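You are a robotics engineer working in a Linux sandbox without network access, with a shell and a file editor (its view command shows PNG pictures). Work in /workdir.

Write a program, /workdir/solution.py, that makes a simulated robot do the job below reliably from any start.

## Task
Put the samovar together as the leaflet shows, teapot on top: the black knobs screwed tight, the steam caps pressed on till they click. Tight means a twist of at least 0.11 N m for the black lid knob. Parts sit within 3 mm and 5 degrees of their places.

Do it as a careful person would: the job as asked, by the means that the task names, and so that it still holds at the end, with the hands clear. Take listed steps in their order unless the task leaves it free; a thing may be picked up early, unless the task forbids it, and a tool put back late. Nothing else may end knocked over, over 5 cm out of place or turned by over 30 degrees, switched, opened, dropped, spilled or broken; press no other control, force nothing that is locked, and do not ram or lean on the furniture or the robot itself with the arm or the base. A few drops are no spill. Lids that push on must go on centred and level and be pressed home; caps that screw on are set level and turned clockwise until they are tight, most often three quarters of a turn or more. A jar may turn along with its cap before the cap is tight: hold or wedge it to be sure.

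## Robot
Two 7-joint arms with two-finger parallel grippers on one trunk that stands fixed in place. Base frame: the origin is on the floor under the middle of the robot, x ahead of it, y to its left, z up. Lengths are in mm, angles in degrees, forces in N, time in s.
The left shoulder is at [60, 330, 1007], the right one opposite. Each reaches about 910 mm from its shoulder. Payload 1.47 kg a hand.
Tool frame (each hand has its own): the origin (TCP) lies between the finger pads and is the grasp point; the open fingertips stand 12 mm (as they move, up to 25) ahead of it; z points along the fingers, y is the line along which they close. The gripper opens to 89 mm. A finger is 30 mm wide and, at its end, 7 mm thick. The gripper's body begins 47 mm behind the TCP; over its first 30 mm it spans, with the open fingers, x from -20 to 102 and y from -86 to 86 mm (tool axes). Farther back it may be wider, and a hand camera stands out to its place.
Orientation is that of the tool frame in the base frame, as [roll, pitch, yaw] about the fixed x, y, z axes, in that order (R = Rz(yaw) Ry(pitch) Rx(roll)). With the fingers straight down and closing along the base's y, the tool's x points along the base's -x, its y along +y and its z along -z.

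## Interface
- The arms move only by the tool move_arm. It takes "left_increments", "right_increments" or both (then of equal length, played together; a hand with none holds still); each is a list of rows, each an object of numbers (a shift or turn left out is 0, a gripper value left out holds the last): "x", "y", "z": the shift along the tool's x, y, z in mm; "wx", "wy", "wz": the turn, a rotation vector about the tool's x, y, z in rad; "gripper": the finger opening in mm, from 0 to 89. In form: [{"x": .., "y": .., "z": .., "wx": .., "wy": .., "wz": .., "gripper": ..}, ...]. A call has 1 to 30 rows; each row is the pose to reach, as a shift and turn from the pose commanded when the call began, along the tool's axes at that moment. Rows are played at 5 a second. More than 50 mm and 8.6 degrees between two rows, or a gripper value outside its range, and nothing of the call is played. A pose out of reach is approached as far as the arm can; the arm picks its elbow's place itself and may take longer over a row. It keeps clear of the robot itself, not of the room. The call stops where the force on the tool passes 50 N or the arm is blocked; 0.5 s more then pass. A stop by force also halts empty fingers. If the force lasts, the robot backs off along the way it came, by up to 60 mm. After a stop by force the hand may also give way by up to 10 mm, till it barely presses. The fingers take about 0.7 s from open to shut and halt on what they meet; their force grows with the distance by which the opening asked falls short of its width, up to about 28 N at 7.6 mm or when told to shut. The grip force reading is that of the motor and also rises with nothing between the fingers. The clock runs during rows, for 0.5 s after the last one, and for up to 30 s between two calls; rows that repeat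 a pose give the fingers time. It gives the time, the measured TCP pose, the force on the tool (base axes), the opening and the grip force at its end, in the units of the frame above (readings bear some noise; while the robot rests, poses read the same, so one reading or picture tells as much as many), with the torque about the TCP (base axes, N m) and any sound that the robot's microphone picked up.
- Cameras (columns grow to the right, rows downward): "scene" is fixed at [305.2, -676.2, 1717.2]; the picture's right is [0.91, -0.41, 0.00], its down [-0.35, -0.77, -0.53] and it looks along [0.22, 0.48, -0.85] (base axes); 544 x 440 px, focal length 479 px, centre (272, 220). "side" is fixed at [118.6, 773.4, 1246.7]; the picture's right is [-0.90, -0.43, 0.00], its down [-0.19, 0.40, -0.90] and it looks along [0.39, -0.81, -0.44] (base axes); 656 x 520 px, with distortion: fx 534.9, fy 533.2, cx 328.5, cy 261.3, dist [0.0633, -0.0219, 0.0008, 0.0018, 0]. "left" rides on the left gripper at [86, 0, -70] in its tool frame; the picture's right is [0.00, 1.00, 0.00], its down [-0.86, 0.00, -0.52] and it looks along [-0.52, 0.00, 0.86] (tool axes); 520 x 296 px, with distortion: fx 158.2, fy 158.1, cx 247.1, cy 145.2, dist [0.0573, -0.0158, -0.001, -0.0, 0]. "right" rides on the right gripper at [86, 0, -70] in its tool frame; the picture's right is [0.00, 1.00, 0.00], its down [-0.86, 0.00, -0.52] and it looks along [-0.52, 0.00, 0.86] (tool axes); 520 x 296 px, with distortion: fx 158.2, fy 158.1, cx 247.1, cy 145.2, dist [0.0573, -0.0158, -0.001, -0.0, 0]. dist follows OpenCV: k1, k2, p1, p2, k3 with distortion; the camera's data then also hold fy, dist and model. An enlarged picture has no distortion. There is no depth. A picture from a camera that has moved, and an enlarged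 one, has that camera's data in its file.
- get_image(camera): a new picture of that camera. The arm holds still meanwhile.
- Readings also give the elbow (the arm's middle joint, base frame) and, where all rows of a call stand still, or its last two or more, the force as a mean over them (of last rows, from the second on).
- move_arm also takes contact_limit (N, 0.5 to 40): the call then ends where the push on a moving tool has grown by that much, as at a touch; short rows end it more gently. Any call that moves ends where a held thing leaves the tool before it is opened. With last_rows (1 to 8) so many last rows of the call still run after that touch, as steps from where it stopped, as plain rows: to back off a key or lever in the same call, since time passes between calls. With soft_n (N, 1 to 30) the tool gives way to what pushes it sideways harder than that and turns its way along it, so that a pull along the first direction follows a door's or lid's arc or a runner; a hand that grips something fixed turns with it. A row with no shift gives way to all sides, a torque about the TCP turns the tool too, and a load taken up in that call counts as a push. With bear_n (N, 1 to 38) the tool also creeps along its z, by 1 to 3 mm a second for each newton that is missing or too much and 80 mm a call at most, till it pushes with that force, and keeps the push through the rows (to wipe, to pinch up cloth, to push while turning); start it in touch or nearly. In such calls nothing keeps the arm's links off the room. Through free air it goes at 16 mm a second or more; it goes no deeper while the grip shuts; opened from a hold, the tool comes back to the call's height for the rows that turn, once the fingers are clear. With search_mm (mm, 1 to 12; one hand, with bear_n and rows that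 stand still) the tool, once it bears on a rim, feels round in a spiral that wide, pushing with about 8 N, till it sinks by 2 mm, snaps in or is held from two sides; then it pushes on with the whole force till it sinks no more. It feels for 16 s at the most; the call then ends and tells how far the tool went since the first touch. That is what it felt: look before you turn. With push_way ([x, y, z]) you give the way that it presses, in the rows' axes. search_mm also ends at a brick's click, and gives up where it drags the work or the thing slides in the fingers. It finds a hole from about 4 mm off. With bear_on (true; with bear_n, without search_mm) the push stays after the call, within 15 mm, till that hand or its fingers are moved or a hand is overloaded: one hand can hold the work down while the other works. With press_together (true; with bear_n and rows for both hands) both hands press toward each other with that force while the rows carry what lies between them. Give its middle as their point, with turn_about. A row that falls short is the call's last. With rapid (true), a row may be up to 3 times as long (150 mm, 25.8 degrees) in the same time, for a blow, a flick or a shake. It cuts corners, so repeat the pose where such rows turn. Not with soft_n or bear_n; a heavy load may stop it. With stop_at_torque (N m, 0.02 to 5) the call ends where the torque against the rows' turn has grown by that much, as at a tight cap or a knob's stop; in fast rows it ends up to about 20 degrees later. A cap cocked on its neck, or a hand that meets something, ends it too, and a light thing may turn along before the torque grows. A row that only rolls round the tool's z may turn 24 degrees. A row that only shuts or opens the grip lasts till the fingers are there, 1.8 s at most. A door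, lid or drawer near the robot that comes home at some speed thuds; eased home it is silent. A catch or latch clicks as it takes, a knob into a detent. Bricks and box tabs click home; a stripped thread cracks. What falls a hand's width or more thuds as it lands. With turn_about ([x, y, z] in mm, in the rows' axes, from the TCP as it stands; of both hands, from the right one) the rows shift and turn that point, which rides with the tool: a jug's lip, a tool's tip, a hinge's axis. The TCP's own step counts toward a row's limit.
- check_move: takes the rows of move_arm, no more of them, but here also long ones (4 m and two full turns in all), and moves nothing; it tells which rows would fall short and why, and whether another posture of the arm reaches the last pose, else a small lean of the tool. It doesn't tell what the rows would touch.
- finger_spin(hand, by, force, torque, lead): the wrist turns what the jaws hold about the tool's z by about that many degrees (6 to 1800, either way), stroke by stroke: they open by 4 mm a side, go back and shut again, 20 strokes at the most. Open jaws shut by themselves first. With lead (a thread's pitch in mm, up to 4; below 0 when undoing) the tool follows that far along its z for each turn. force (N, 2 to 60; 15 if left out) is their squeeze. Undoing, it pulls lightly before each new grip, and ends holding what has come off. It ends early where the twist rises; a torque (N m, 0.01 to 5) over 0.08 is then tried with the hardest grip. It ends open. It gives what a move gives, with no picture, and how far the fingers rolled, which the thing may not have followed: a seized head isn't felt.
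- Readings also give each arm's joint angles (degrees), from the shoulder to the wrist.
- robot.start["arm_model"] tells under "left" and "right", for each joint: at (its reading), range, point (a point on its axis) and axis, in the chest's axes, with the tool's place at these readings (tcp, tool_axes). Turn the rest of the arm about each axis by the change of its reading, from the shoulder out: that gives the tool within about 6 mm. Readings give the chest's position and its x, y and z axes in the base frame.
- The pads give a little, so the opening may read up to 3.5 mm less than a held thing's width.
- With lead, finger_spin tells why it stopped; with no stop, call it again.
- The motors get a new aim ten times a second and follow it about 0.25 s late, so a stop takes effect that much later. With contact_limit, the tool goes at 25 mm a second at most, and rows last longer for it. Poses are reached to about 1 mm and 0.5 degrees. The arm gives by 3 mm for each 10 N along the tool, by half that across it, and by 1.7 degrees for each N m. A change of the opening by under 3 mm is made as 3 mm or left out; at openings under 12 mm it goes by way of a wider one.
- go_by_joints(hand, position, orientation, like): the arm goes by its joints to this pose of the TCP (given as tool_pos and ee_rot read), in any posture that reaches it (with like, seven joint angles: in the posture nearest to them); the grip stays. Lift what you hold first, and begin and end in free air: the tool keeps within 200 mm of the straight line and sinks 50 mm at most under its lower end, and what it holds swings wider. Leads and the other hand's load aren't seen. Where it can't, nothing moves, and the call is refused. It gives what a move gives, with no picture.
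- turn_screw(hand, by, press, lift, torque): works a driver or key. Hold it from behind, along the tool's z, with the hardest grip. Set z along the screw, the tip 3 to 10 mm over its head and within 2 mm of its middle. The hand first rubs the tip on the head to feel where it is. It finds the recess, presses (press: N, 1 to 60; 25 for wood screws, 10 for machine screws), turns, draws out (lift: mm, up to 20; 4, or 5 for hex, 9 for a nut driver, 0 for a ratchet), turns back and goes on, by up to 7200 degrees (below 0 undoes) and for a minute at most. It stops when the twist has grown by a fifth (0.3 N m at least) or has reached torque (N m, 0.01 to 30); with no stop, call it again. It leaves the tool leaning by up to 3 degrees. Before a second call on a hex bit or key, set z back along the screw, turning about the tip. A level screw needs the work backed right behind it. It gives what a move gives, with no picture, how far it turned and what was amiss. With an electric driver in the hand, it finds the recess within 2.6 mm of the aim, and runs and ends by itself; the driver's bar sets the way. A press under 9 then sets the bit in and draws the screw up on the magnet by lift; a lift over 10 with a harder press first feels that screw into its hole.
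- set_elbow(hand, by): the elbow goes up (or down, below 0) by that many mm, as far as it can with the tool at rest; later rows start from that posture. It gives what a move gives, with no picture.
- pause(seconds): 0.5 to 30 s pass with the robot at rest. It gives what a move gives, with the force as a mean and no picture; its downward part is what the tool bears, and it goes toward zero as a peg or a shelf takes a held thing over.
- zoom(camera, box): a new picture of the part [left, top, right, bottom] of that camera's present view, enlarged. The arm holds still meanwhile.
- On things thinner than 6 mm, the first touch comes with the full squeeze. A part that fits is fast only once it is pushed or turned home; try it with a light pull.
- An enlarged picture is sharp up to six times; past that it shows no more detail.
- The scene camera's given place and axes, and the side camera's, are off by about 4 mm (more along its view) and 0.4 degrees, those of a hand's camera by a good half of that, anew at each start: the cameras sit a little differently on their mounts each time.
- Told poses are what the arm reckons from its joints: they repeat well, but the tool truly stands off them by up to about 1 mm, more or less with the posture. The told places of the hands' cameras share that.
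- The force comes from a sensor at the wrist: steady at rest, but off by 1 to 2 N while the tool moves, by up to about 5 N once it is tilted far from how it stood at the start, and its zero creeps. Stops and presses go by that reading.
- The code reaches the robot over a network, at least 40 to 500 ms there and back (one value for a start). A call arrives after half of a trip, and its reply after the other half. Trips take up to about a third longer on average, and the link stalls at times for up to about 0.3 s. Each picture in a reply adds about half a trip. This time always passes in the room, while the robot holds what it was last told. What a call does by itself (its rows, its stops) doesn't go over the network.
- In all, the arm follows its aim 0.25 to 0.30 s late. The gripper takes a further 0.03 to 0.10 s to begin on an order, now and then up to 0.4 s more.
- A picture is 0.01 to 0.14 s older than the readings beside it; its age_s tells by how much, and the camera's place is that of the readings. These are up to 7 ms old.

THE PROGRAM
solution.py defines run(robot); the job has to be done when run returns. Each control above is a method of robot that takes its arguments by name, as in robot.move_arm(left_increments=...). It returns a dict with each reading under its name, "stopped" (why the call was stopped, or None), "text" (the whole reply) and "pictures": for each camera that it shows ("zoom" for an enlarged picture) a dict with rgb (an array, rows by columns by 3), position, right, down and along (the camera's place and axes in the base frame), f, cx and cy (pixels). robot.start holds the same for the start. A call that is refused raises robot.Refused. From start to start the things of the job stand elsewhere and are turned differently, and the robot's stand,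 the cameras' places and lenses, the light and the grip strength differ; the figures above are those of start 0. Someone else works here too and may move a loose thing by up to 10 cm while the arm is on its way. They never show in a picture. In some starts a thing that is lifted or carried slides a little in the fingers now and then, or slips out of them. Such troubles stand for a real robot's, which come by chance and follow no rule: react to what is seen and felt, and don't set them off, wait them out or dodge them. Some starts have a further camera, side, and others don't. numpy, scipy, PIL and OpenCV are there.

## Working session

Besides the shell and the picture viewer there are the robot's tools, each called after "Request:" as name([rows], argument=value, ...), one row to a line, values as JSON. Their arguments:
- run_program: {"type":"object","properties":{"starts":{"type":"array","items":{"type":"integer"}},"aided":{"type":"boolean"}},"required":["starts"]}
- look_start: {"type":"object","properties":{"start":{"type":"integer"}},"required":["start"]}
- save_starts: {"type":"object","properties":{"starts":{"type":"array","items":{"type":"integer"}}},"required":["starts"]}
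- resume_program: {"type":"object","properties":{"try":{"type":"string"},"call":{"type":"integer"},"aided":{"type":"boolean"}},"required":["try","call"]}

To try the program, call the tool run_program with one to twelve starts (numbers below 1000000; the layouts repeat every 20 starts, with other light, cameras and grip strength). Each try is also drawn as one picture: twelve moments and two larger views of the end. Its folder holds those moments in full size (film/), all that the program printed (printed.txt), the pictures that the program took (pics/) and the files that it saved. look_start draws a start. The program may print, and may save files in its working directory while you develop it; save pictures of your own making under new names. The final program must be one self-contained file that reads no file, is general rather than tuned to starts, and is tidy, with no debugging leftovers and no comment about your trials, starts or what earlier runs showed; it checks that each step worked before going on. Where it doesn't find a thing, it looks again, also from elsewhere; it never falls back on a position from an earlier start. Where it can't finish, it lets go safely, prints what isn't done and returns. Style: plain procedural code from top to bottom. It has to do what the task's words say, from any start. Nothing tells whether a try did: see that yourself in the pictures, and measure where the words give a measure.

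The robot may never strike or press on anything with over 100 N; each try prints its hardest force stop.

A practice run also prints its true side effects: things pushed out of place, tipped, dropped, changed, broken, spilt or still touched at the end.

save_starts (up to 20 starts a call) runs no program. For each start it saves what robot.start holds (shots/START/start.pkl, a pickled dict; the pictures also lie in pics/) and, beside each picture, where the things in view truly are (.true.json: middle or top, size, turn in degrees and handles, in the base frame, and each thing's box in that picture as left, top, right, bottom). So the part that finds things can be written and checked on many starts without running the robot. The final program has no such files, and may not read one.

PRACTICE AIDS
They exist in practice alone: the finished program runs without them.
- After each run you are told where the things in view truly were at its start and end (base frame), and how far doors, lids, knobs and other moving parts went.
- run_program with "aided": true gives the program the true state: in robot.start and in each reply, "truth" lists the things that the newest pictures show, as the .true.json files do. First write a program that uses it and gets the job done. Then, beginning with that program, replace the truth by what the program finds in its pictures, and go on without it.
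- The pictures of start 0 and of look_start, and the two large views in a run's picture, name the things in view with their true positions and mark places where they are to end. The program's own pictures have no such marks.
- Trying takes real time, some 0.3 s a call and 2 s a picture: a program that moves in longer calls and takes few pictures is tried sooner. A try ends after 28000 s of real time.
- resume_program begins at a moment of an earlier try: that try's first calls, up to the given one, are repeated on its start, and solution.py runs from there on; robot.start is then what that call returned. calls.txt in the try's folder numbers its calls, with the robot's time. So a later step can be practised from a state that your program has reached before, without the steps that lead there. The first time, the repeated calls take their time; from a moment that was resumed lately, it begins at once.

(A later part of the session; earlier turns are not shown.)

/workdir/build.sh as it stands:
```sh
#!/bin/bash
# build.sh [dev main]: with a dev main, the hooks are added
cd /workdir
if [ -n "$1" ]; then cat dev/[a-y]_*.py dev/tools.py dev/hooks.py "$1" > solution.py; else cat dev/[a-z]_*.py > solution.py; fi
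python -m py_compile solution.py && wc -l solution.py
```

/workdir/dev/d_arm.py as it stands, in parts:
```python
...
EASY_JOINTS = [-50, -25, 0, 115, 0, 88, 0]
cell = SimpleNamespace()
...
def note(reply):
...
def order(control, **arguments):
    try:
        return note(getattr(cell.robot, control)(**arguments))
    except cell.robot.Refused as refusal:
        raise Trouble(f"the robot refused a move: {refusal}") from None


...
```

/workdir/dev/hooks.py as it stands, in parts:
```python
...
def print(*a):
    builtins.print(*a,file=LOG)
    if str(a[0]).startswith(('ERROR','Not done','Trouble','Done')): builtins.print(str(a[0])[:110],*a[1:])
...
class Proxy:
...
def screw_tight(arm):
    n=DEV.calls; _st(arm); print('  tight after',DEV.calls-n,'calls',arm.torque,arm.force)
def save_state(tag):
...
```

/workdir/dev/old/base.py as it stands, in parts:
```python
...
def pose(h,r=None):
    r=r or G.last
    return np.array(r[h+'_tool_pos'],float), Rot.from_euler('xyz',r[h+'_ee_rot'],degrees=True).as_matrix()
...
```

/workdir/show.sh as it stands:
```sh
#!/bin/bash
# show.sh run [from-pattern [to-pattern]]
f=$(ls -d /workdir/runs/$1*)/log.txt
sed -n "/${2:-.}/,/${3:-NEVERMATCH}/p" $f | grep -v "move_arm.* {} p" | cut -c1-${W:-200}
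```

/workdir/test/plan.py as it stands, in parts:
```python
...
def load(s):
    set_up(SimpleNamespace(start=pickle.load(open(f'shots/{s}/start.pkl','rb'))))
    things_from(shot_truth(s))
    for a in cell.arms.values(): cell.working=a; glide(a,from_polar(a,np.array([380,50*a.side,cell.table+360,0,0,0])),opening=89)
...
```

```bash
cd /workdir; for r in 43 47 51; do echo == $r; W=200 ./show.sh 020_start$r | grep -A7 -B2 "^Trouble" | grep -v "^  fit.*check_hold\|== state" | cut -c1-190; done
```

```text
== 43
    #87 t229 move_arm right n2 {'contact_limit': 3} p[484.6, -336.7, 768.6] F[-0.1, -0.2, -0.3] T[0.03, -0.02, 0.01] o66.0 g0.0  
Trouble with the ash pan: stopped in row 11 (right hand): the held thing left the tool
  recover #91
    #92 t237 pause right n0 {'seconds': 1} p[493.4, -285.5, 792.1] F[0.11, -0.17, -0.08] T[0.02, 0.02, 0.0] o0.0 g22.7  
  look_for pan 8 True [488.5 -304.4 739.5 | az -140.3 lean 0.0] L0 44s
  look_for pan 2 True [487.8 -304.3 739.5 | az -140.1 lean 0.0] L0 12s
  stock12 #114 missing []
STEP pan relay  right [491.0 -301.6 768.5 | az -140.1 lean 12.0] [495.1 -224.0 768.5 | az -89.9 lean 12.0] [-103.  -25.  105.  116.   15.   68.  -54.] real 626
    #116 t312 go_by_joints right n0 {'hand': 'right', 'position': [303.5, -619.8, 1101.0], 'orientation': [179.8, -0.29999999999999405, -50.30000000000001], 'like': [-50, -25, 0, 115, 0, 88,
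--
    #424 t898 move_arm left n2 {'contact_limit': 3} p[621.0, 289.6, 790.3] F[-0.4, -0.2, -0.2] T[0.02, -0.05, -0.01] o88.7 g0.0  
Trouble with the teapot crown: stopped in row 16 (left hand): the held thing left the tool
  recover #428
    #429 t907 pause left n0 {'seconds': 1} p[325.9, 120.0, 1009.0] F[-0.33, -0.21, -0.29] T[0.04, -0.04, -0.01] o0.0 g22.2  
    #431 t914 go_by_joints left n0 {'hand': 'left', 'position': [304.3, 621.4, 1099.0], 'orientation': [179.9, 0.2000000000000003, 49.9], 'like': [-50, -25, 0, 115, 0, 88, 0]} p[304.1, 621.5
  look_for crown 8 True [318.0 147.5 739.5 | az 0.0 lean 0.0] L0 4s
  look_for crown 2 True [317.5 148.0 739.5 | az 8.0 lean 0.0] L0 2s
  stock68 #453 missing []
STEP crown final  right [317.5 148.0 790.3 | az 8.0 lean 0.0] [493.4 -60.3 988.3 | az -89.2 lean 0.0] [-74. -20.  19. 114.   6.  85.  -6.] real 1490
--
    #495 t1047 go_by_joints right n0 {'hand': 'right', 'position': [304.4, -620.5, 1099.0], 'orientation': [179.8, 0.0, -49.99999999999999], 'like': [-50, -25, 0, 115, 0, 88, 0]} p[304.5, -6
  fit79 #497 locate strainer share 0.13 d[-17.4    6.61   0.04   0.     0.     0.  ] -> [423.0 -513.3 739.6 | az -4.0 lean 0.0]
Trouble with the tea strainer: it is not where it was
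  recover #497
    #498 t1052 pause right n0 {'seconds': 1} p[445.4, -520.5, 827.8] F[0.7, 0.61, -0.55] T[-0.08, 0.14, 0.01] o69.1 g0.0  
  look_for strainer 8 True [340.7 -520.2 739.5 | az -4.0 lean 0.0] L0 2s
  look_for strainer 2 True [340.5 -519.7 739.5 | az -4.0 lean 0.0] L0 1s
  stock81 #520 missing []
STEP strainer final  right [343.3 -519.9 799.3 | az -4.0 lean 8.0] [494.3 -63.3 1062.3 | az -89.3 lean 8.0] [-38. -10.  10. 135.  -8.  67. -35.] real 1646
  fit82 #522 locate strainer share 0.96 d[-0.08 -0.05  0.22  0.    0.    0.  ] -> [340.4 -519.7 739.7 | az -4.0 lean 0.0]
--
    #543 t1140 move_arm right n2 {'contact_limit': 3} p[300.3, -98.9, 781.6] F[0.7, 0.6, -0.6] T[-0.09, 0.13, -0.01] o31.6 g0.1  
Trouble with the teapot lid: stopped in row 4 (right hand): the held thing left the tool
  recover #547
    #548 t1146 pause right n0 {'seconds': 1} p[308.4, -106.4, 858.6] F[0.83, 0.51, -0.71] T[-0.07, 0.14, -0.01] o0.0 g22.7  
  look_for teapot lid 8 True [299.7 -103.2 739.5 | az -8.0 lean 0.0] L0 3s
  look_for teapot lid 2 True [299.9 -103.4 739.5 | az -4.0 lean 0.0] L0 1s
  stock90 #573 missing []
STEP teapot lid final  right [300.8 -100.8 781.4 | az 71.0 lean 8.0] [494.5 -63.0 1081.4 | az -89.3 lean 8.0] [-31. -45.  72. 137.  32.  73. -69.] real 1745
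  fit91 #578 locate teapot lid share 0.88 d[ 0.28 -0.19  0.41  0.    0.    0.  ] -> [300.1 -103.6 739.9 | az 71.0 lean 0.0]
== 47
  fit9 #85 locate teapot lid share 0.83 d[ 0.53  0.63 -0.1   0.    0.    0.  ] -> [476.9 -173.6 740.1 | az -112.0 lean 0.0]
    #87 t254 move_arm right n2 {'contact_limit': 3} p[475.8, -176.1, 781.9] F[-0.6, -0.3, -0.6] T[0.06, -0.09, -0.01] o32.4 g0.0  
Trouble with the ash pan: stopped in row 2 (right hand): the held thing left the tool
  recover #89
    #90 t259 pause right n0 {'seconds': 1} p[476.1, -176.6, 812.2] F[-0.69, 0.03, -0.44] T[0.02, -0.09, -0.02] o0.0 g20.8  
    #91 t260 move_arm right n1 {'contact_limit': 12} p[476.1, -176.6, 812.3] F[-0.9, 0.0, -0.4] T[0.01, -0.13, -0.02] o0.0 g20.9  
  look_for teapot lid 8 True [482.8 -178.2 740.2 | az 4.0 lean 0.0] L0 14s
  look_for teapot lid 2 True [482.7 -177.5 740.2 | az 4.0 lean 0.0] L0 3s
  stock11 #115 missing []
STEP teapot lid relay  right [481.5 -180.0 782.1 | az 64.0 lean 8.0] [562.9 -80.3 782.1 | az 94.0 lean 8.0] [-94. -24. 112. 113.  13.  69. -52.] real 612
--
STEP cap final  right [209.3 354.6 770.1 | az -150.0 lean 8.0] [395.0 -10.1 948.6 | az -179.5 lean 8.0] [-20. -21. -24. 114.  -8.  86.   8.] real 1497
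    #424 t1005 go_by_joints left n0 {'hand': 'left', 'position': [304.5, 621.1, 1100.9], 'orientation': [179.9, -0.19999999999998755, 50.30000000000001], 'like': [-50, -25, 0, 115, 0, 88, 0]
Trouble with the steam cap: the right hand fell short
  recover #427
    #428 t1019 pause right n0 {'seconds': 1} p[171.5, 187.7, 850.5] F[-0.52, -0.41, -0.68] T[0.07, -0.09, -0.02] o32.0 g0.1  
  stock65 #448 missing []
STEP cap final  right [214.1 353.9 770.1 | az -45.0 lean 8.0] [395.0 -10.1 948.6 | az -179.5 lean 8.0] [-17. -67.  -5. 148.  -6.  84.   8.] real 1565
  fit66 #451 locate cap share 0.74 d[-0.    0.9  -0.15  0.    0.    0.  ] -> [211.9 357.0 740.1 | az -45.0 lean 0.0]
    #453 t1087 move_arm right n2 {'contact_limit': 3} p[213.7, 354.8, 770.0] F[-0.7, -0.6, -0.8] T[0.11, -0.08, -0.05] o31.6 g0.0  
--
    #510 t1217 move_arm left n2 {'contact_limit': 3} p[238.3, -232.5, 800.9] F[0.3, 0.5, 0.4] T[-0.1, 0.05, -0.03] o68.8 g0.0  
Trouble with the tea strainer: stopped in row 14 (left hand): the held thing left the tool
  recover #514
    #515 t1228 pause left n0 {'seconds': 1} p[322.1, -170.4, 1120.3] F[0.28, 0.35, 0.32] T[-0.09, 0.05, -0.02] o0.0 g16.1  
  look_for strainer 8 True [412.5 -354.6 762.8 | az -150.0 lean 83.7] L84 2s
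  look_for strainer 2 True NONE 1s
  stock84 #538 missing ['strainer']
  look_for strainer 16 True [412.3 -354.7 762.7 | az -150.0 lean 83.4] L83 5s
  look_for strainer 2 True [409.8 -352.8 762.3 | az -147.8 lean 80.2] L80 1s
--
STEP strainer relay  right [374.3 -377.8 778.4 | az -156.2 lean 26.0] [484.6 -365.5 785.7 | az 60.0 lean 58.2] [ -6. -11.   7. 136.  -8.  68. -34.] real 1824
  fit87 #563 locate strainer share 0.41 d[-3.93 -3.67  0.07  0.    0.    0.09] -> [405.9 -356.4 762.3 | az 154.9 lean 80.2]
Trouble with the tea strainer: it is not where it was
  recover #563
    #564 t1349 pause right n0 {'seconds': 1} p[359.3, -406.0, 843.6] F[-1.17, -0.26, -0.85] T[0.11, -0.18, -0.08] o68.8 g0.0  
  look_for strainer 8 True [412.6 -354.6 762.9 | az -150.2 lean 83.8] L84 2s
  look_for strainer 2 True [412.3 -354.0 762.7 | az -149.9 lean 83.3] L83 1s
  stock89 #586 missing []
STEP strainer relay  right [375.7 -377.9 776.7 | az -157.5 lean 26.2] [484.4 -367.0 785.4 | az 60.0 lean 61.0] [-14. -12.  14. 136.  -7.  68. -36.] real 1865
  fit90 #589 locate strainer share 0.83 d[-0.14 -0.9  -0.46  0.   -0.   -0.26] -> [412.1 -354.9 762.2 | az 143.3 lean 83.3]
== 51
STEP cap final  left [211.0 -151.7 769.9 | az 157.0 lean 8.0] [394.8 -61.6 948.4 | az -178.7 lean 8.0] [ 18.  33.  32.  71. -11.  86.  50.] real 1314
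  fit53 #379 locate cap share 0.13 d[  6.95 -18.94   0.03   0.     0.     0.  ] -> [220.8 -171.8 740.0 | az 157.0 lean 0.0]
Trouble with the steam cap: it is not where it was
  recover #379
    #380 t836 pause left n0 {'seconds': 1} p[209.1, -150.1, 801.5] F[-0.13, -0.21, 0.14] T[0.07, -0.03, 0.0] o32.1 g0.0  
    #384 t851 go_by_joints left n0 {'hand': 'left', 'position': [304.6, 621.6, 1099.8], 'orientation': [180.0, 0.2000000000000003, 49.9], 'like': [-50, -25, 0, 115, 0, 88, 0]} p[304.1, 621.6
  look_for cap 8 True [268.2 -133.4 754.8 | az 172.0 lean 0.0] L180 2s
  look_for cap 2 True [268.3 -134.0 740.0 | az 4.0 lean 0.0] L0 2s
  stock55 #406 missing []
STEP cap final  left [265.3 -133.4 769.9 | az 169.0 lean 8.0] [394.8 -61.6 948.4 | az -178.7 lean 8.0] [-48. -19.  -1. 114.  -0.  85.   0.] real 1399
--
    #452 t999 move_arm right n2 {'contact_limit': 3} p[354.8, -444.0, 816.3] F[0.1, 0.2, 0.3] T[-0.05, 0.0, 0.01] o70.8 g0.1  
Trouble with the teapot: stopped in row 8 (right hand): the held thing left the tool
  recover #456
    #457 t1006 pause right n0 {'seconds': 1} p[384.4, -271.7, 977.1] F[-0.14, 0.11, 0.11] T[-0.04, -0.04, 0.0] o0.0 g21.9  
  look_for teapot 8 True [346.0 -324.8 740.0 | az 119.6 lean 0.0] L0 3s
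  look_for teapot 2 True [345.7 -324.9 740.0 | az 119.6 lean 0.0] L0 3s
  stock69 #481 missing []
STEP teapot final  right [345.7 -324.9 815.9 | az 119.6 lean 0.0] [444.9 -61.9 1049.9 | az 90.5 lean 0.0] [-27. -26.  33. 144.   4.  70. -45.] real 1588
  fit70 #483 locate teapot share 0.83 d[0.07 0.32 0.05 0.   0.   0.12] -> [345.8 -324.6 740.0 | az 119.8 lean 0.0]
```

```bash
cd /workdir; cat > test/m8.py <<'E'
def run(robot):
    robot=Proxy(robot); st=pickle.load(open('/workdir/shots/14/start.pkl','rb'))
    cell.robot,cell.working,cell.heard,cell.table=robot,None,'',740
    cell.arms={h:SimpleNamespace(hand=h,side=s,shunned=[],shoulder=np.array(st["chest position"])+st["arm_model"][h]["point"][0]) for h,s in(('left',1),('right',-1))}
    note(robot.start); arm=cell.arms['right']; arm.aim=arm.pose
    builtins.print(st['arm_model']['right']['range'])
    def go(pose,like):
        a=Rotation.from_matrix(pose[:3,:3]).as_euler('xyz',degrees=True)
        try:
            r=order('go_by_joints',hand='right',position=pose[:3,3].tolist(),orientation=a.tolist(),like=list(map(float,like))); arm.aim=arm.pose; builtins.print('ok',arm.joints,r['right_elbow'],r['time_s']); return True
        except Trouble as t: builtins.print(t)
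    builtins.print(arm.joints,robot.start['right_elbow'])
    P=arm.pose
    go(P,EASY_JOINTS)
    r=order('set_elbow',hand='right',by=150); builtins.print('elbow',arm.joints,r['right_elbow'],r['time_s'])
    go(P,EASY_JOINTS) or go(P,(arm.joints+EASY_JOINTS)/2) and go(P,EASY_JOINTS)
E
./build.sh test/m8.py
```

```text
2085 solution.py
```

Request:
resume_program(try="020_start54", call=37)

```text
start 54: the program ran to its end; ended at 112 s after 3 calls; force stops 0; side effects: none; picture: runs/021_start54/film.png
truly, at the start (base frame, mm): ash pan middle [559.0, -353.0, 749.0], turned -172.0 degrees; samovar tap plug middle [398.0, -85.0, 769.0], turned 47.0 degrees; copper fire tube middle [724.0, -55.0, 812.0], turned 125.0 degrees; charcoal basket middle [555.0, 406.0, 796.0], turned -87.0 degrees; brass samovar lid middle [499.0, 160.0, 755.0], turned -178.0 degrees; brass teapot crown middle [651.0, 148.0, 765.0], turned 66.0 degrees; green teapot middle [414.0, -384.0, 771.0], turned -84.0 degrees; tea strainer middle [516.0, -444.0, 762.0], turned -91.0 degrees; green teapot lid middle [626.0, -256.0, 755.0], turned -93.0 degrees; black lid knob middle [383.0, 173.0, 753.0], turned -155.0 degrees; black lid knob middle [353.0, 318.0, 753.0], turned -108.0 degrees; copper steam cap middle [619.0, 350.0, 748.0], turned 94.0 degrees; copper steam cap middle [423.0, 349.0, 748.0], turned -124.0 degrees; brass samovar boiler middle [558.0, -60.0, 827.0], turned -90.0 degrees
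truly, at the end (base frame, mm): ash pan middle [559.0, -353.0, 749.0], turned -172.0 degrees; samovar tap plug middle [398.0, -85.0, 769.0], turned 47.0 degrees; copper fire tube middle [724.0, -55.0, 812.0], turned 125.0 degrees; charcoal basket middle [555.0, 406.0, 796.0], turned -87.0 degrees; brass samovar lid middle [499.0, 160.0, 755.0], turned -178.0 degrees; brass teapot crown middle [651.0, 148.0, 765.0], turned 66.0 degrees; green teapot middle [414.0, -384.0, 771.0], turned -84.0 degrees; tea strainer middle [516.0, -444.0, 762.0], turned -91.0 degrees; green teapot lid middle [626.0, -256.0, 755.0], turned -93.0 degrees; black lid knob middle [383.0, 173.0, 753.0], turned -155.0 degrees; black lid knob middle [353.0, 318.0, 753.0], turned -108.0 degrees; copper steam cap middle [619.0, 350.0, 748.0], turned 94.0 degrees; copper steam cap middle [423.0, 349.0, 748.0], turned -124.0 degrees
[[-175.0, 175.0], [-116.0, 118.0], [-175.0, 175.0], [-3.0, 181.0], [-175.0, 175.0], [-95.0, 178.0], [-175.0, 175.0]]
[-154.2   39.3  128.3  112.   -29.8   94.1   28.9] [-67.0, -437.0, 1254.3]
ok [-45.2 -18.6  -3.8 113.8  -1.2  84.7   1. ] [27.0, -301.0, 1301.0] 109.4
elbow [-45.3 -18.6  -3.8 113.8  -1.2  84.7   1.1] [27.0, -301.0, 1301.0] 110.5
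ok [-45.3 -18.6  -3.8 113.8  -1.2  84.7   1.1] [27.0, -301.0, 1301.0] 111.6
```

```bash
cd /workdir; cat > /tmp/d.py <<'E'
import re,numpy as np
np.set_printoptions(precision=1,suppress=True,linewidth=200)
T={42:[(495,40),(495,40),(494,40),(494,40),(494,39),(494,38)],
43:[(495,-60),(495,-60),(494,-60),(494,-59),(494,-60),(495,-60)],
44:[(545,90),(545,89),(545,89),(545,90),(546,90),(546,91)],
45:[(545,-10),(546,-10),(546,-10),(547,-10),(547,-11),(548,-11)],
46:[(545,40),(546,40),(546,40),(545,40),(545,40),(545,40)],
47:[(445,-9),(446,-9),(446,-9),(446,-8),(447,-9),(447,-9)],
48:[(545,-10),(545,-11),(545,-11),(545,-10),(545,-9),(546,-9)],
50:[(495,-60),(494,-61),(494,-61),(494,-61),(495,-61),(495,-61)],
51:[(445,-60),(446,-60),(445,-61),(446,-60),(447,-60),(447,-60)],
52:[(445,-10),(446,-10),(446,-11),(446,-10),(446,-11),(446,-11)],
55:[(495,-56),(495,-56),(494,-55),(495,-55),(494,-54),(494,-53)]}
for r,t in T.items():
    L=open(f'runs/020_start{r}/log.txt').read(); t=np.array(t,float); o=f'{r}'
    for k,name in enumerate(['crown','teapot','strainer','teapot lid']):
        st=re.findall(rf'STEP {name} final  (\w+) .*?\] \[.*?az (\S+) lean (\S+)\]',L)[-1]
        s=np.array(re.findall(rf'sight {name} share.*-> \[(\S+) (\S+)',L)[-1],float)
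        p=np.array(re.findall(rf'seen_pose {name} share.*-> \[(\S+) (\S+)',L)[-1],float)
        host=t[[0,2,3,4][k]]; me=t[k+2]; a=np.radians(float(st[1])); R=np.array([[np.cos(a),np.sin(a)],[-np.sin(a),np.cos(a)]])
        o+=f' | {st[0][0]}{float(st[1]):5.0f} sight{R@(s-host)} seen{R@(p-me)} off{R@(me-host)}'
    print(o)
E
python /tmp/d.py | sed 's/\[ */[/g; s/  */ /g'
```

```text
42 | l -152 sight[1.9 -0.5] seen[0.3 0.4] off[0.9 -0.5] | l -105 sight[0.1 -0.2] seen[0.7 0.3] off[0. 0.] | r 45 sight[-0.4 -1.3] seen[0.1 -0.5] off[-0.7 -0.7] | l 45 sight[-0.1 0.3] seen[0.1 0.6] off[-0.7 -0.7]
43 | r -89 sight[-0. -1.7] seen[0.3 0.5] off[-0. -1.] | r -29 sight[0.1 -0.4] seen[1. -1.2] off[-0.5 0.9] | r -89 sight[0.8 -0.4] seen[0.2 0.4] off[1. -0.] | r -89 sight[-0.2 0.2] seen[0.2 -0.4] off[0. 1.]
44 | l 2 sight[0.5 -0.8] seen[0.8 0.8] off[-0. -1.] | r 16 sight[0.2 0.8] seen[0.8 0.4] off[0.3 1. ] | l -90 sight[-0.3 0.8] seen[-0.8 0.1] off[0. 1.] | l -150 sight[-1. -0.9] seen[-0.1 0.5] off[-0.5 -0.9]
45 | l 0 sight[0.8 0.2] seen[-0.5 -0.4] off[1. -0.] | r 60 sight[-0.3 0.1] seen[0. -0.2] off[0.5 -0.9] | r 30 sight[-0.6 -0.5] seen[-0. 0.4] off[-0.5 -0.9] | r 165 sight[-0.1 -0.2] seen[0.3 0.2] off[-1. -0.3]
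46 | l 2 sight[1.2 -0.1] seen[0.3 -0.2] off[1. -0.] | r 45 sight[-0.4 0. ] seen[0.8 -0.1] off[-0.7 0.7] | r 45 sight[-0.1 -0.2] seen[0.3 -0. ] off[0. 0.] | l -30 sight[0.2 0.6] seen[0.3 0.3] off[0. 0.]
47 | l 0 sight[0.8 1. ] seen[-0.3 0.2] off[1. -0.] | r 166 sight[-0.4 -0.5] seen[-0.3 0.1] off[0.3 -1. ] | r 90 sight[-0.3 -0.6] seen[0.3 -0.3] off[-1. -1.] | r 90 sight[0.2 -0.5] seen[0.9 -0.7] off[0. 0.]
48 | l 0 sight[1.5 -0.4] seen[1.1 1.3] off[-0. -1.] | r 15 sight[0.7 0.8] seen[0.9 0.1] off[0.3 1. ] | r 30 sight[0.4 0. ] seen[0.2 -0. ] off[0.5 0.9] | r 30 sight[0.6 -0.2] seen[0.1 0.4] off[0.9 -0.5]
50 | l -136 sight[1.1 -0.8] seen[-0.6 -0.2] off[1.4 0. ] | r 136 sight[0.4 -0.7] seen[0.6 -0.6] off[0. 0.] | r 90 sight[0.3 -0. ] seen[0.4 0.4] off[-0. -1.] | r 90 sight[0.3 0.4] seen[0.4 0.3] off[0. 0.]
51 | l 1 sight[-0.2 -1.6] seen[-0.1 -0.9] off[-0. -1.] | r 90 sight[-0.6 -0.3] seen[-1. 0.2] off[1. -1.] | r 91 sight[-0.9 0.9] seen[-1.1 0.9] off[-0. -1.] | r 151 sight[-0.3 1.3] seen[-0.9 0.8] off[0. 0.]
52 | l 1 sight[0.6 -0. ] seen[-0.2 1.1] off[1. -1.] | l -150 sight[-0.3 -1. ] seen[0.3 0.2] off[-0.5 -0.9] | r 91 sight[-1. -0.1] seen[0.1 -0.7] off[-1. 0.] | r 91 sight[-0.2 -0.7] seen[-0.4 -0.2] off[0. 0.]
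55 | l -88 sight[-0.8 -0.9] seen[0.2 0.2] off[-1. -1.] | r -44 sight[0.8 0.3] seen[0.8 -0.2] off[0.7 0.7] | r -89 sight[-0.3 -0.4] seen[0.3 0.4] off[-1. -1.] | r 76 sight[0.6 -0.7] seen[0.2 -0.9] off[1. 0.2]
```

```bash
cd /workdir; for r in runs/020_*; do echo -n "$(basename $r): "; grep -h "tight after" $r/log.txt | sed 's/  tight after //; s/calls//; s/\] \[.*/]/' | tr '\n' ' '; grep -o "'heard': '[^']*'" $r/log.txt | sed "s/'heard': //" | cut -c1-40 | sort | uniq -c | tr -s ' \n' ' '; grep "^real" $r/log.txt; done; cat test/shares.py; python test/shares.py 020
```

```text
020_start42: 59  [-0.12  0.15  0.21] 57  [ 0.08 -0.21  0.21]  2 'snap' real 1431
020_start43: 66  [-0.04 -0.01  0.19] 61  [ 0.06 -0.22  0.21]  2 'snap' 1 'thud' real 1788
020_start44: 56  [ 0.01 -0.05  0.18] 52  [0.03 0.09 0.17]  2 'snap' real 1475
020_start45: 58  [-0.09 -0.06  0.19] 71  [-0.09  0.1   0.17]  2 'snap' real 1558
020_start46: 58  [ 0.06 -0.07  0.21] 56  [0.07 0.   0.2 ]  2 'snap' real 1458
020_start47: 62  [0.   0.07 0.19] 58  [-0.04  0.05  0.2 ]  2 'snap' 1 'thud, thud' real 1967
020_start48: 73  [ 0.14 -0.06  0.18] 50  [0.11 0.22 0.18]  2 'snap' real 1565
020_start50: 69  [-0.06  0.16  0.2 ] 62  [ 0.16 -0.18  0.21]  2 'snap' real 1492
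020_start51: 70  [-0.01 -0.04  0.2 ] 62  [ 0.05 -0.06  0.18]  2 'snap' 1 'thud' real 1685
020_start52: 83  [-0.1   0.14  0.15] 115  [-0.25  0.03  0.2 ]  2 'snap' real 1623
020_start54: real 235
020_start55: 53  [0.05 0.12 0.2 ] 91  [ 0.03 -0.04  0.18]  2 'snap' real 1617
import sys,re,glob,collections
R=collections.defaultdict(list)
for f in sorted(sum([glob.glob(f'runs/{a}*/log.txt') for a in sys.argv[1:]],[])):
    for l in open(f):
        m=re.match(r'\s+fit(\d+) #\d+ (\w+) (.*) share (\S+)',l)
        if m: R[m[2],m[3]].append((float(m[4]),f.split('/')[1][-7:].split('t')[-1]))
for who in sorted({k[0] for k in R}):
    print(who,'; '.join(k[1]+' '+' '.join('%.2f@%s'%x for x in sorted(v)[:2]) for k,v in R.items() if k[0]==who))
check_hold plug 0.63@48 0.63@55; pan 0.71@47 0.71@52; tube 0.67@48 0.70@45; basket 0.80@52 0.83@42; lid 0.84@47 0.85@45; knob 0.70@55 0.72@55; cap 0.59@42 0.59@52; crown 0.81@52 0.85@52; teapot 0.77@52 0.77@52; strainer 0.75@44 0.76@46; teapot lid 0.74@47 0.77@55
locate plug 0.56@48 0.61@47; pan 0.69@55 0.76@51; tube 0.75@55 0.83@43; basket 0.89@52 0.92@42; lid 0.90@51 0.92@55; knob 0.05@55 0.72@55; cap 0.13@51 0.71@45; crown 0.87@52 0.90@55; teapot 0.77@52 0.81@45; strainer 0.10@45 0.13@43; teapot lid 0.76@50 0.78@42
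seen_pose plug 0.71@46 0.73@48; pan 0.68@44 0.68@51; tube 0.83@52 0.84@42; basket 0.78@48 0.85@42; lid 0.85@42 0.86@47; knob 0.81@52 0.83@42; cap 0.69@48 0.69@51; crown 0.88@52 0.90@44; teapot 0.72@44 0.75@52; strainer 0.91@51 0.92@52; teapot lid 0.75@42 0.79@47
sight plug 0.64@44 0.71@48; pan 0.52@45 0.56@42; tube 0.76@42 0.78@52; basket 0.68@52 0.76@50; lid 0.50@52 0.58@45; knob 0.55@52 0.56@42; cap 0.53@48 0.53@55; crown 0.71@45 0.74@42; teapot 0.78@45 0.84@47; strainer 0.64@46 0.65@44; teapot lid 0.58@51 0.66@55
```

```bash
cd /workdir; W=150 ./show.sh 020_start52 "STEP knob" "STEP cap" | cut -c1-175 | sed 's/move_arm//; s/the torque against the turn.*/TQ/' | head -90
```

```text
STEP knob final  left [506.1 129.7 777.3 | az 41.0 lean 8.0] [445.2 49.0 955.8 | az 90.4 lean 8.0] [-69. -30.  96. 103.  31.  75.  80.] real 757
  fit36 #196 locate knob share 0.78 d[-0.95 -0.63 -0.04  0.    0.    0.  ] -> [497.9 122.8 740.0 | az 41.0 lean 0.0]
    #198 t450  left n2 {'contact_limit': 3} p[504.3, 128.8, 776.5] F[0.9, 0.7, 0.5] T[-0.09, 0.11, -0.01] o38.9 g0.0  
  fit37 #201 check_hold knob share 0.77 d[-0.33 -0.06 -0.09 -0.05  0.11  0.03] -> [498.1 123.4 770.7 | az 41.1 lean 0.1]
  fit38 #204 sight knob share 0.78 d[ 0.2  -0.11 -0.47  0.    0.    0.13] -> [445.7 -8.8 922.5 | az 0.1 lean 0.0]
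  fit39 #205 check_hold knob share 0.79 d[ 0.01  0.27  0.38 -0.23 -0.01 -0.01] -> [445.8 40.6 945.0 | az 90.4 lean 0.5]
    #207 t462  left n3 {'contact_limit': 4} p[445.2, 47.4, 958.1] F[-0.1, 1.4, 0.6] T[-0.19, 0.05, -0.02] o22.3 g27.6 stopped in row 3 (left h
    #286 t605  left n10 {'stop_at_torque': 0.06} p[441.9, 46.9, 955.7] F[0.1, 0.9, 1.2] T[-0.15, 0.12, -0.08] o22.3 g28.0 stopped in row 3 (le
  tight after 83 calls [-0.1   0.14  0.15] [4.5 0.7 2.2]
  fit40 #292 sight knob share 0.64 d[-1.85 -0.24 -0.41  0.    0.   -3.13] -> [443.9 -9.0 922.6 | az -3.1 lean 0.0]
    #294 t614  left n3 {'contact_limit': 10} p[441.4, 47.5, 955.6] F[3.47, 0.99, 2.11] T[-0.12, 0.12, 0.06] o22.3 g28.1  
  fit41 #296 sight knob share 0.63 d[-0.3   0.14 -0.39  0.    0.   -0.29] -> [443.6 -8.9 922.6 | az -0.3 lean 0.0]
  fit42 #299 seen_pose knob share 0.85 d[-0.2  -0.71  0.05  0.02  0.08  0.  ] -> [443.2 38.4 918.5 | az 90.2 lean 0.1]
  == state 6 at call 299
STEP knob final  left [286.4 290.9 779.5 | az -8.0 lean 16.0] [443.8 -62.3 958.0 | az -89.8 lean 16.0] [-56. -34.  74. 116.  41.  75. 107.] real 1015
  fit43 #303 locate knob share 0.91 d[-0.25 -0.2  -0.19  0.    0.    0.  ] -> [280.8 291.5 739.8 | az -8.0 lean 0.0]
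    #305 t635  left n2 {'contact_limit': 3} p[285.7, 291.2, 779.1] F[0.9, 0.9, 0.6] T[-0.11, 0.1, 0.03] o38.3 g0.0  
  fit44 #308 check_hold knob share 0.83 d[-0.4   0.3   0.44  0.26  0.28  0.27] -> [281.1 292.3 769.9 | az -7.6 lean 0.4]
  fit45 #311 sight knob share 0.77 d[0.36 0.21 0.04 0.   0.   0.08] -> [443.9 -8.7 923.0 | az 0.1 lean 0.0]
  fit46 #312 check_hold knob share 0.77 d[ 0.04  0.01  0.05  0.09 -0.12  0.15] -> [443.0 -56.4 944.2 | az -89.7 lean 0.1]
    #314 t650  left n3 {'contact_limit': 4} p[444.1, -61.7, 961.3] F[0.9, 1.4, 0.9] T[-0.23, 0.12, 0.02] o22.9 g27.4 stopped in row 3 (left ha
    #423 t823  left n6 {'stop_at_torque': 0.06} p[446.2, -61.2, 958.2] F[1.7, 0.6, 1.1] T[-0.31, -0.05, -0.13] o22.9 g27.6 stopped in row 3 (l
  tight after 115 calls [-0.25  0.03  0.2 ] [-3.2  1.2  1.4]
  fit47 #431 sight knob share 0.58 d[ 2.49 -0.02  0.15  0.    0.   -2.74] -> [446.4 -8.7 923.2 | az -2.7 lean 0.0]
    #433 t834  left n3 {'contact_limit': 10} p[447.3, -62.0, 958.2] F[-1.01, 1.29, 1.12] T[-0.24, 0.03, -0.02] o22.9 g27.8  
  fit48 #435 sight knob share 0.55 d[ 0.   -0.53 -0.03  0.    0.    0.86] -> [446.4 -9.2 923.0 | az 0.9 lean 0.0]
  fit49 #438 seen_pose knob share 0.81 d[ 0.02  0.58  0.84  0.18  0.03 -0.  ] -> [447.6 -56.6 919.3 | az -88.6 lean 0.2]
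  == state 7 at call 438
STEP cap final  right [281.7 146.0 769.9 | az -60.0 lean 8.0] [497.5 -8.0 948.4 | az 1.4 lean 8.0] [-74. -20.  20. 114.   7.  85.  -6.] real 1341
```

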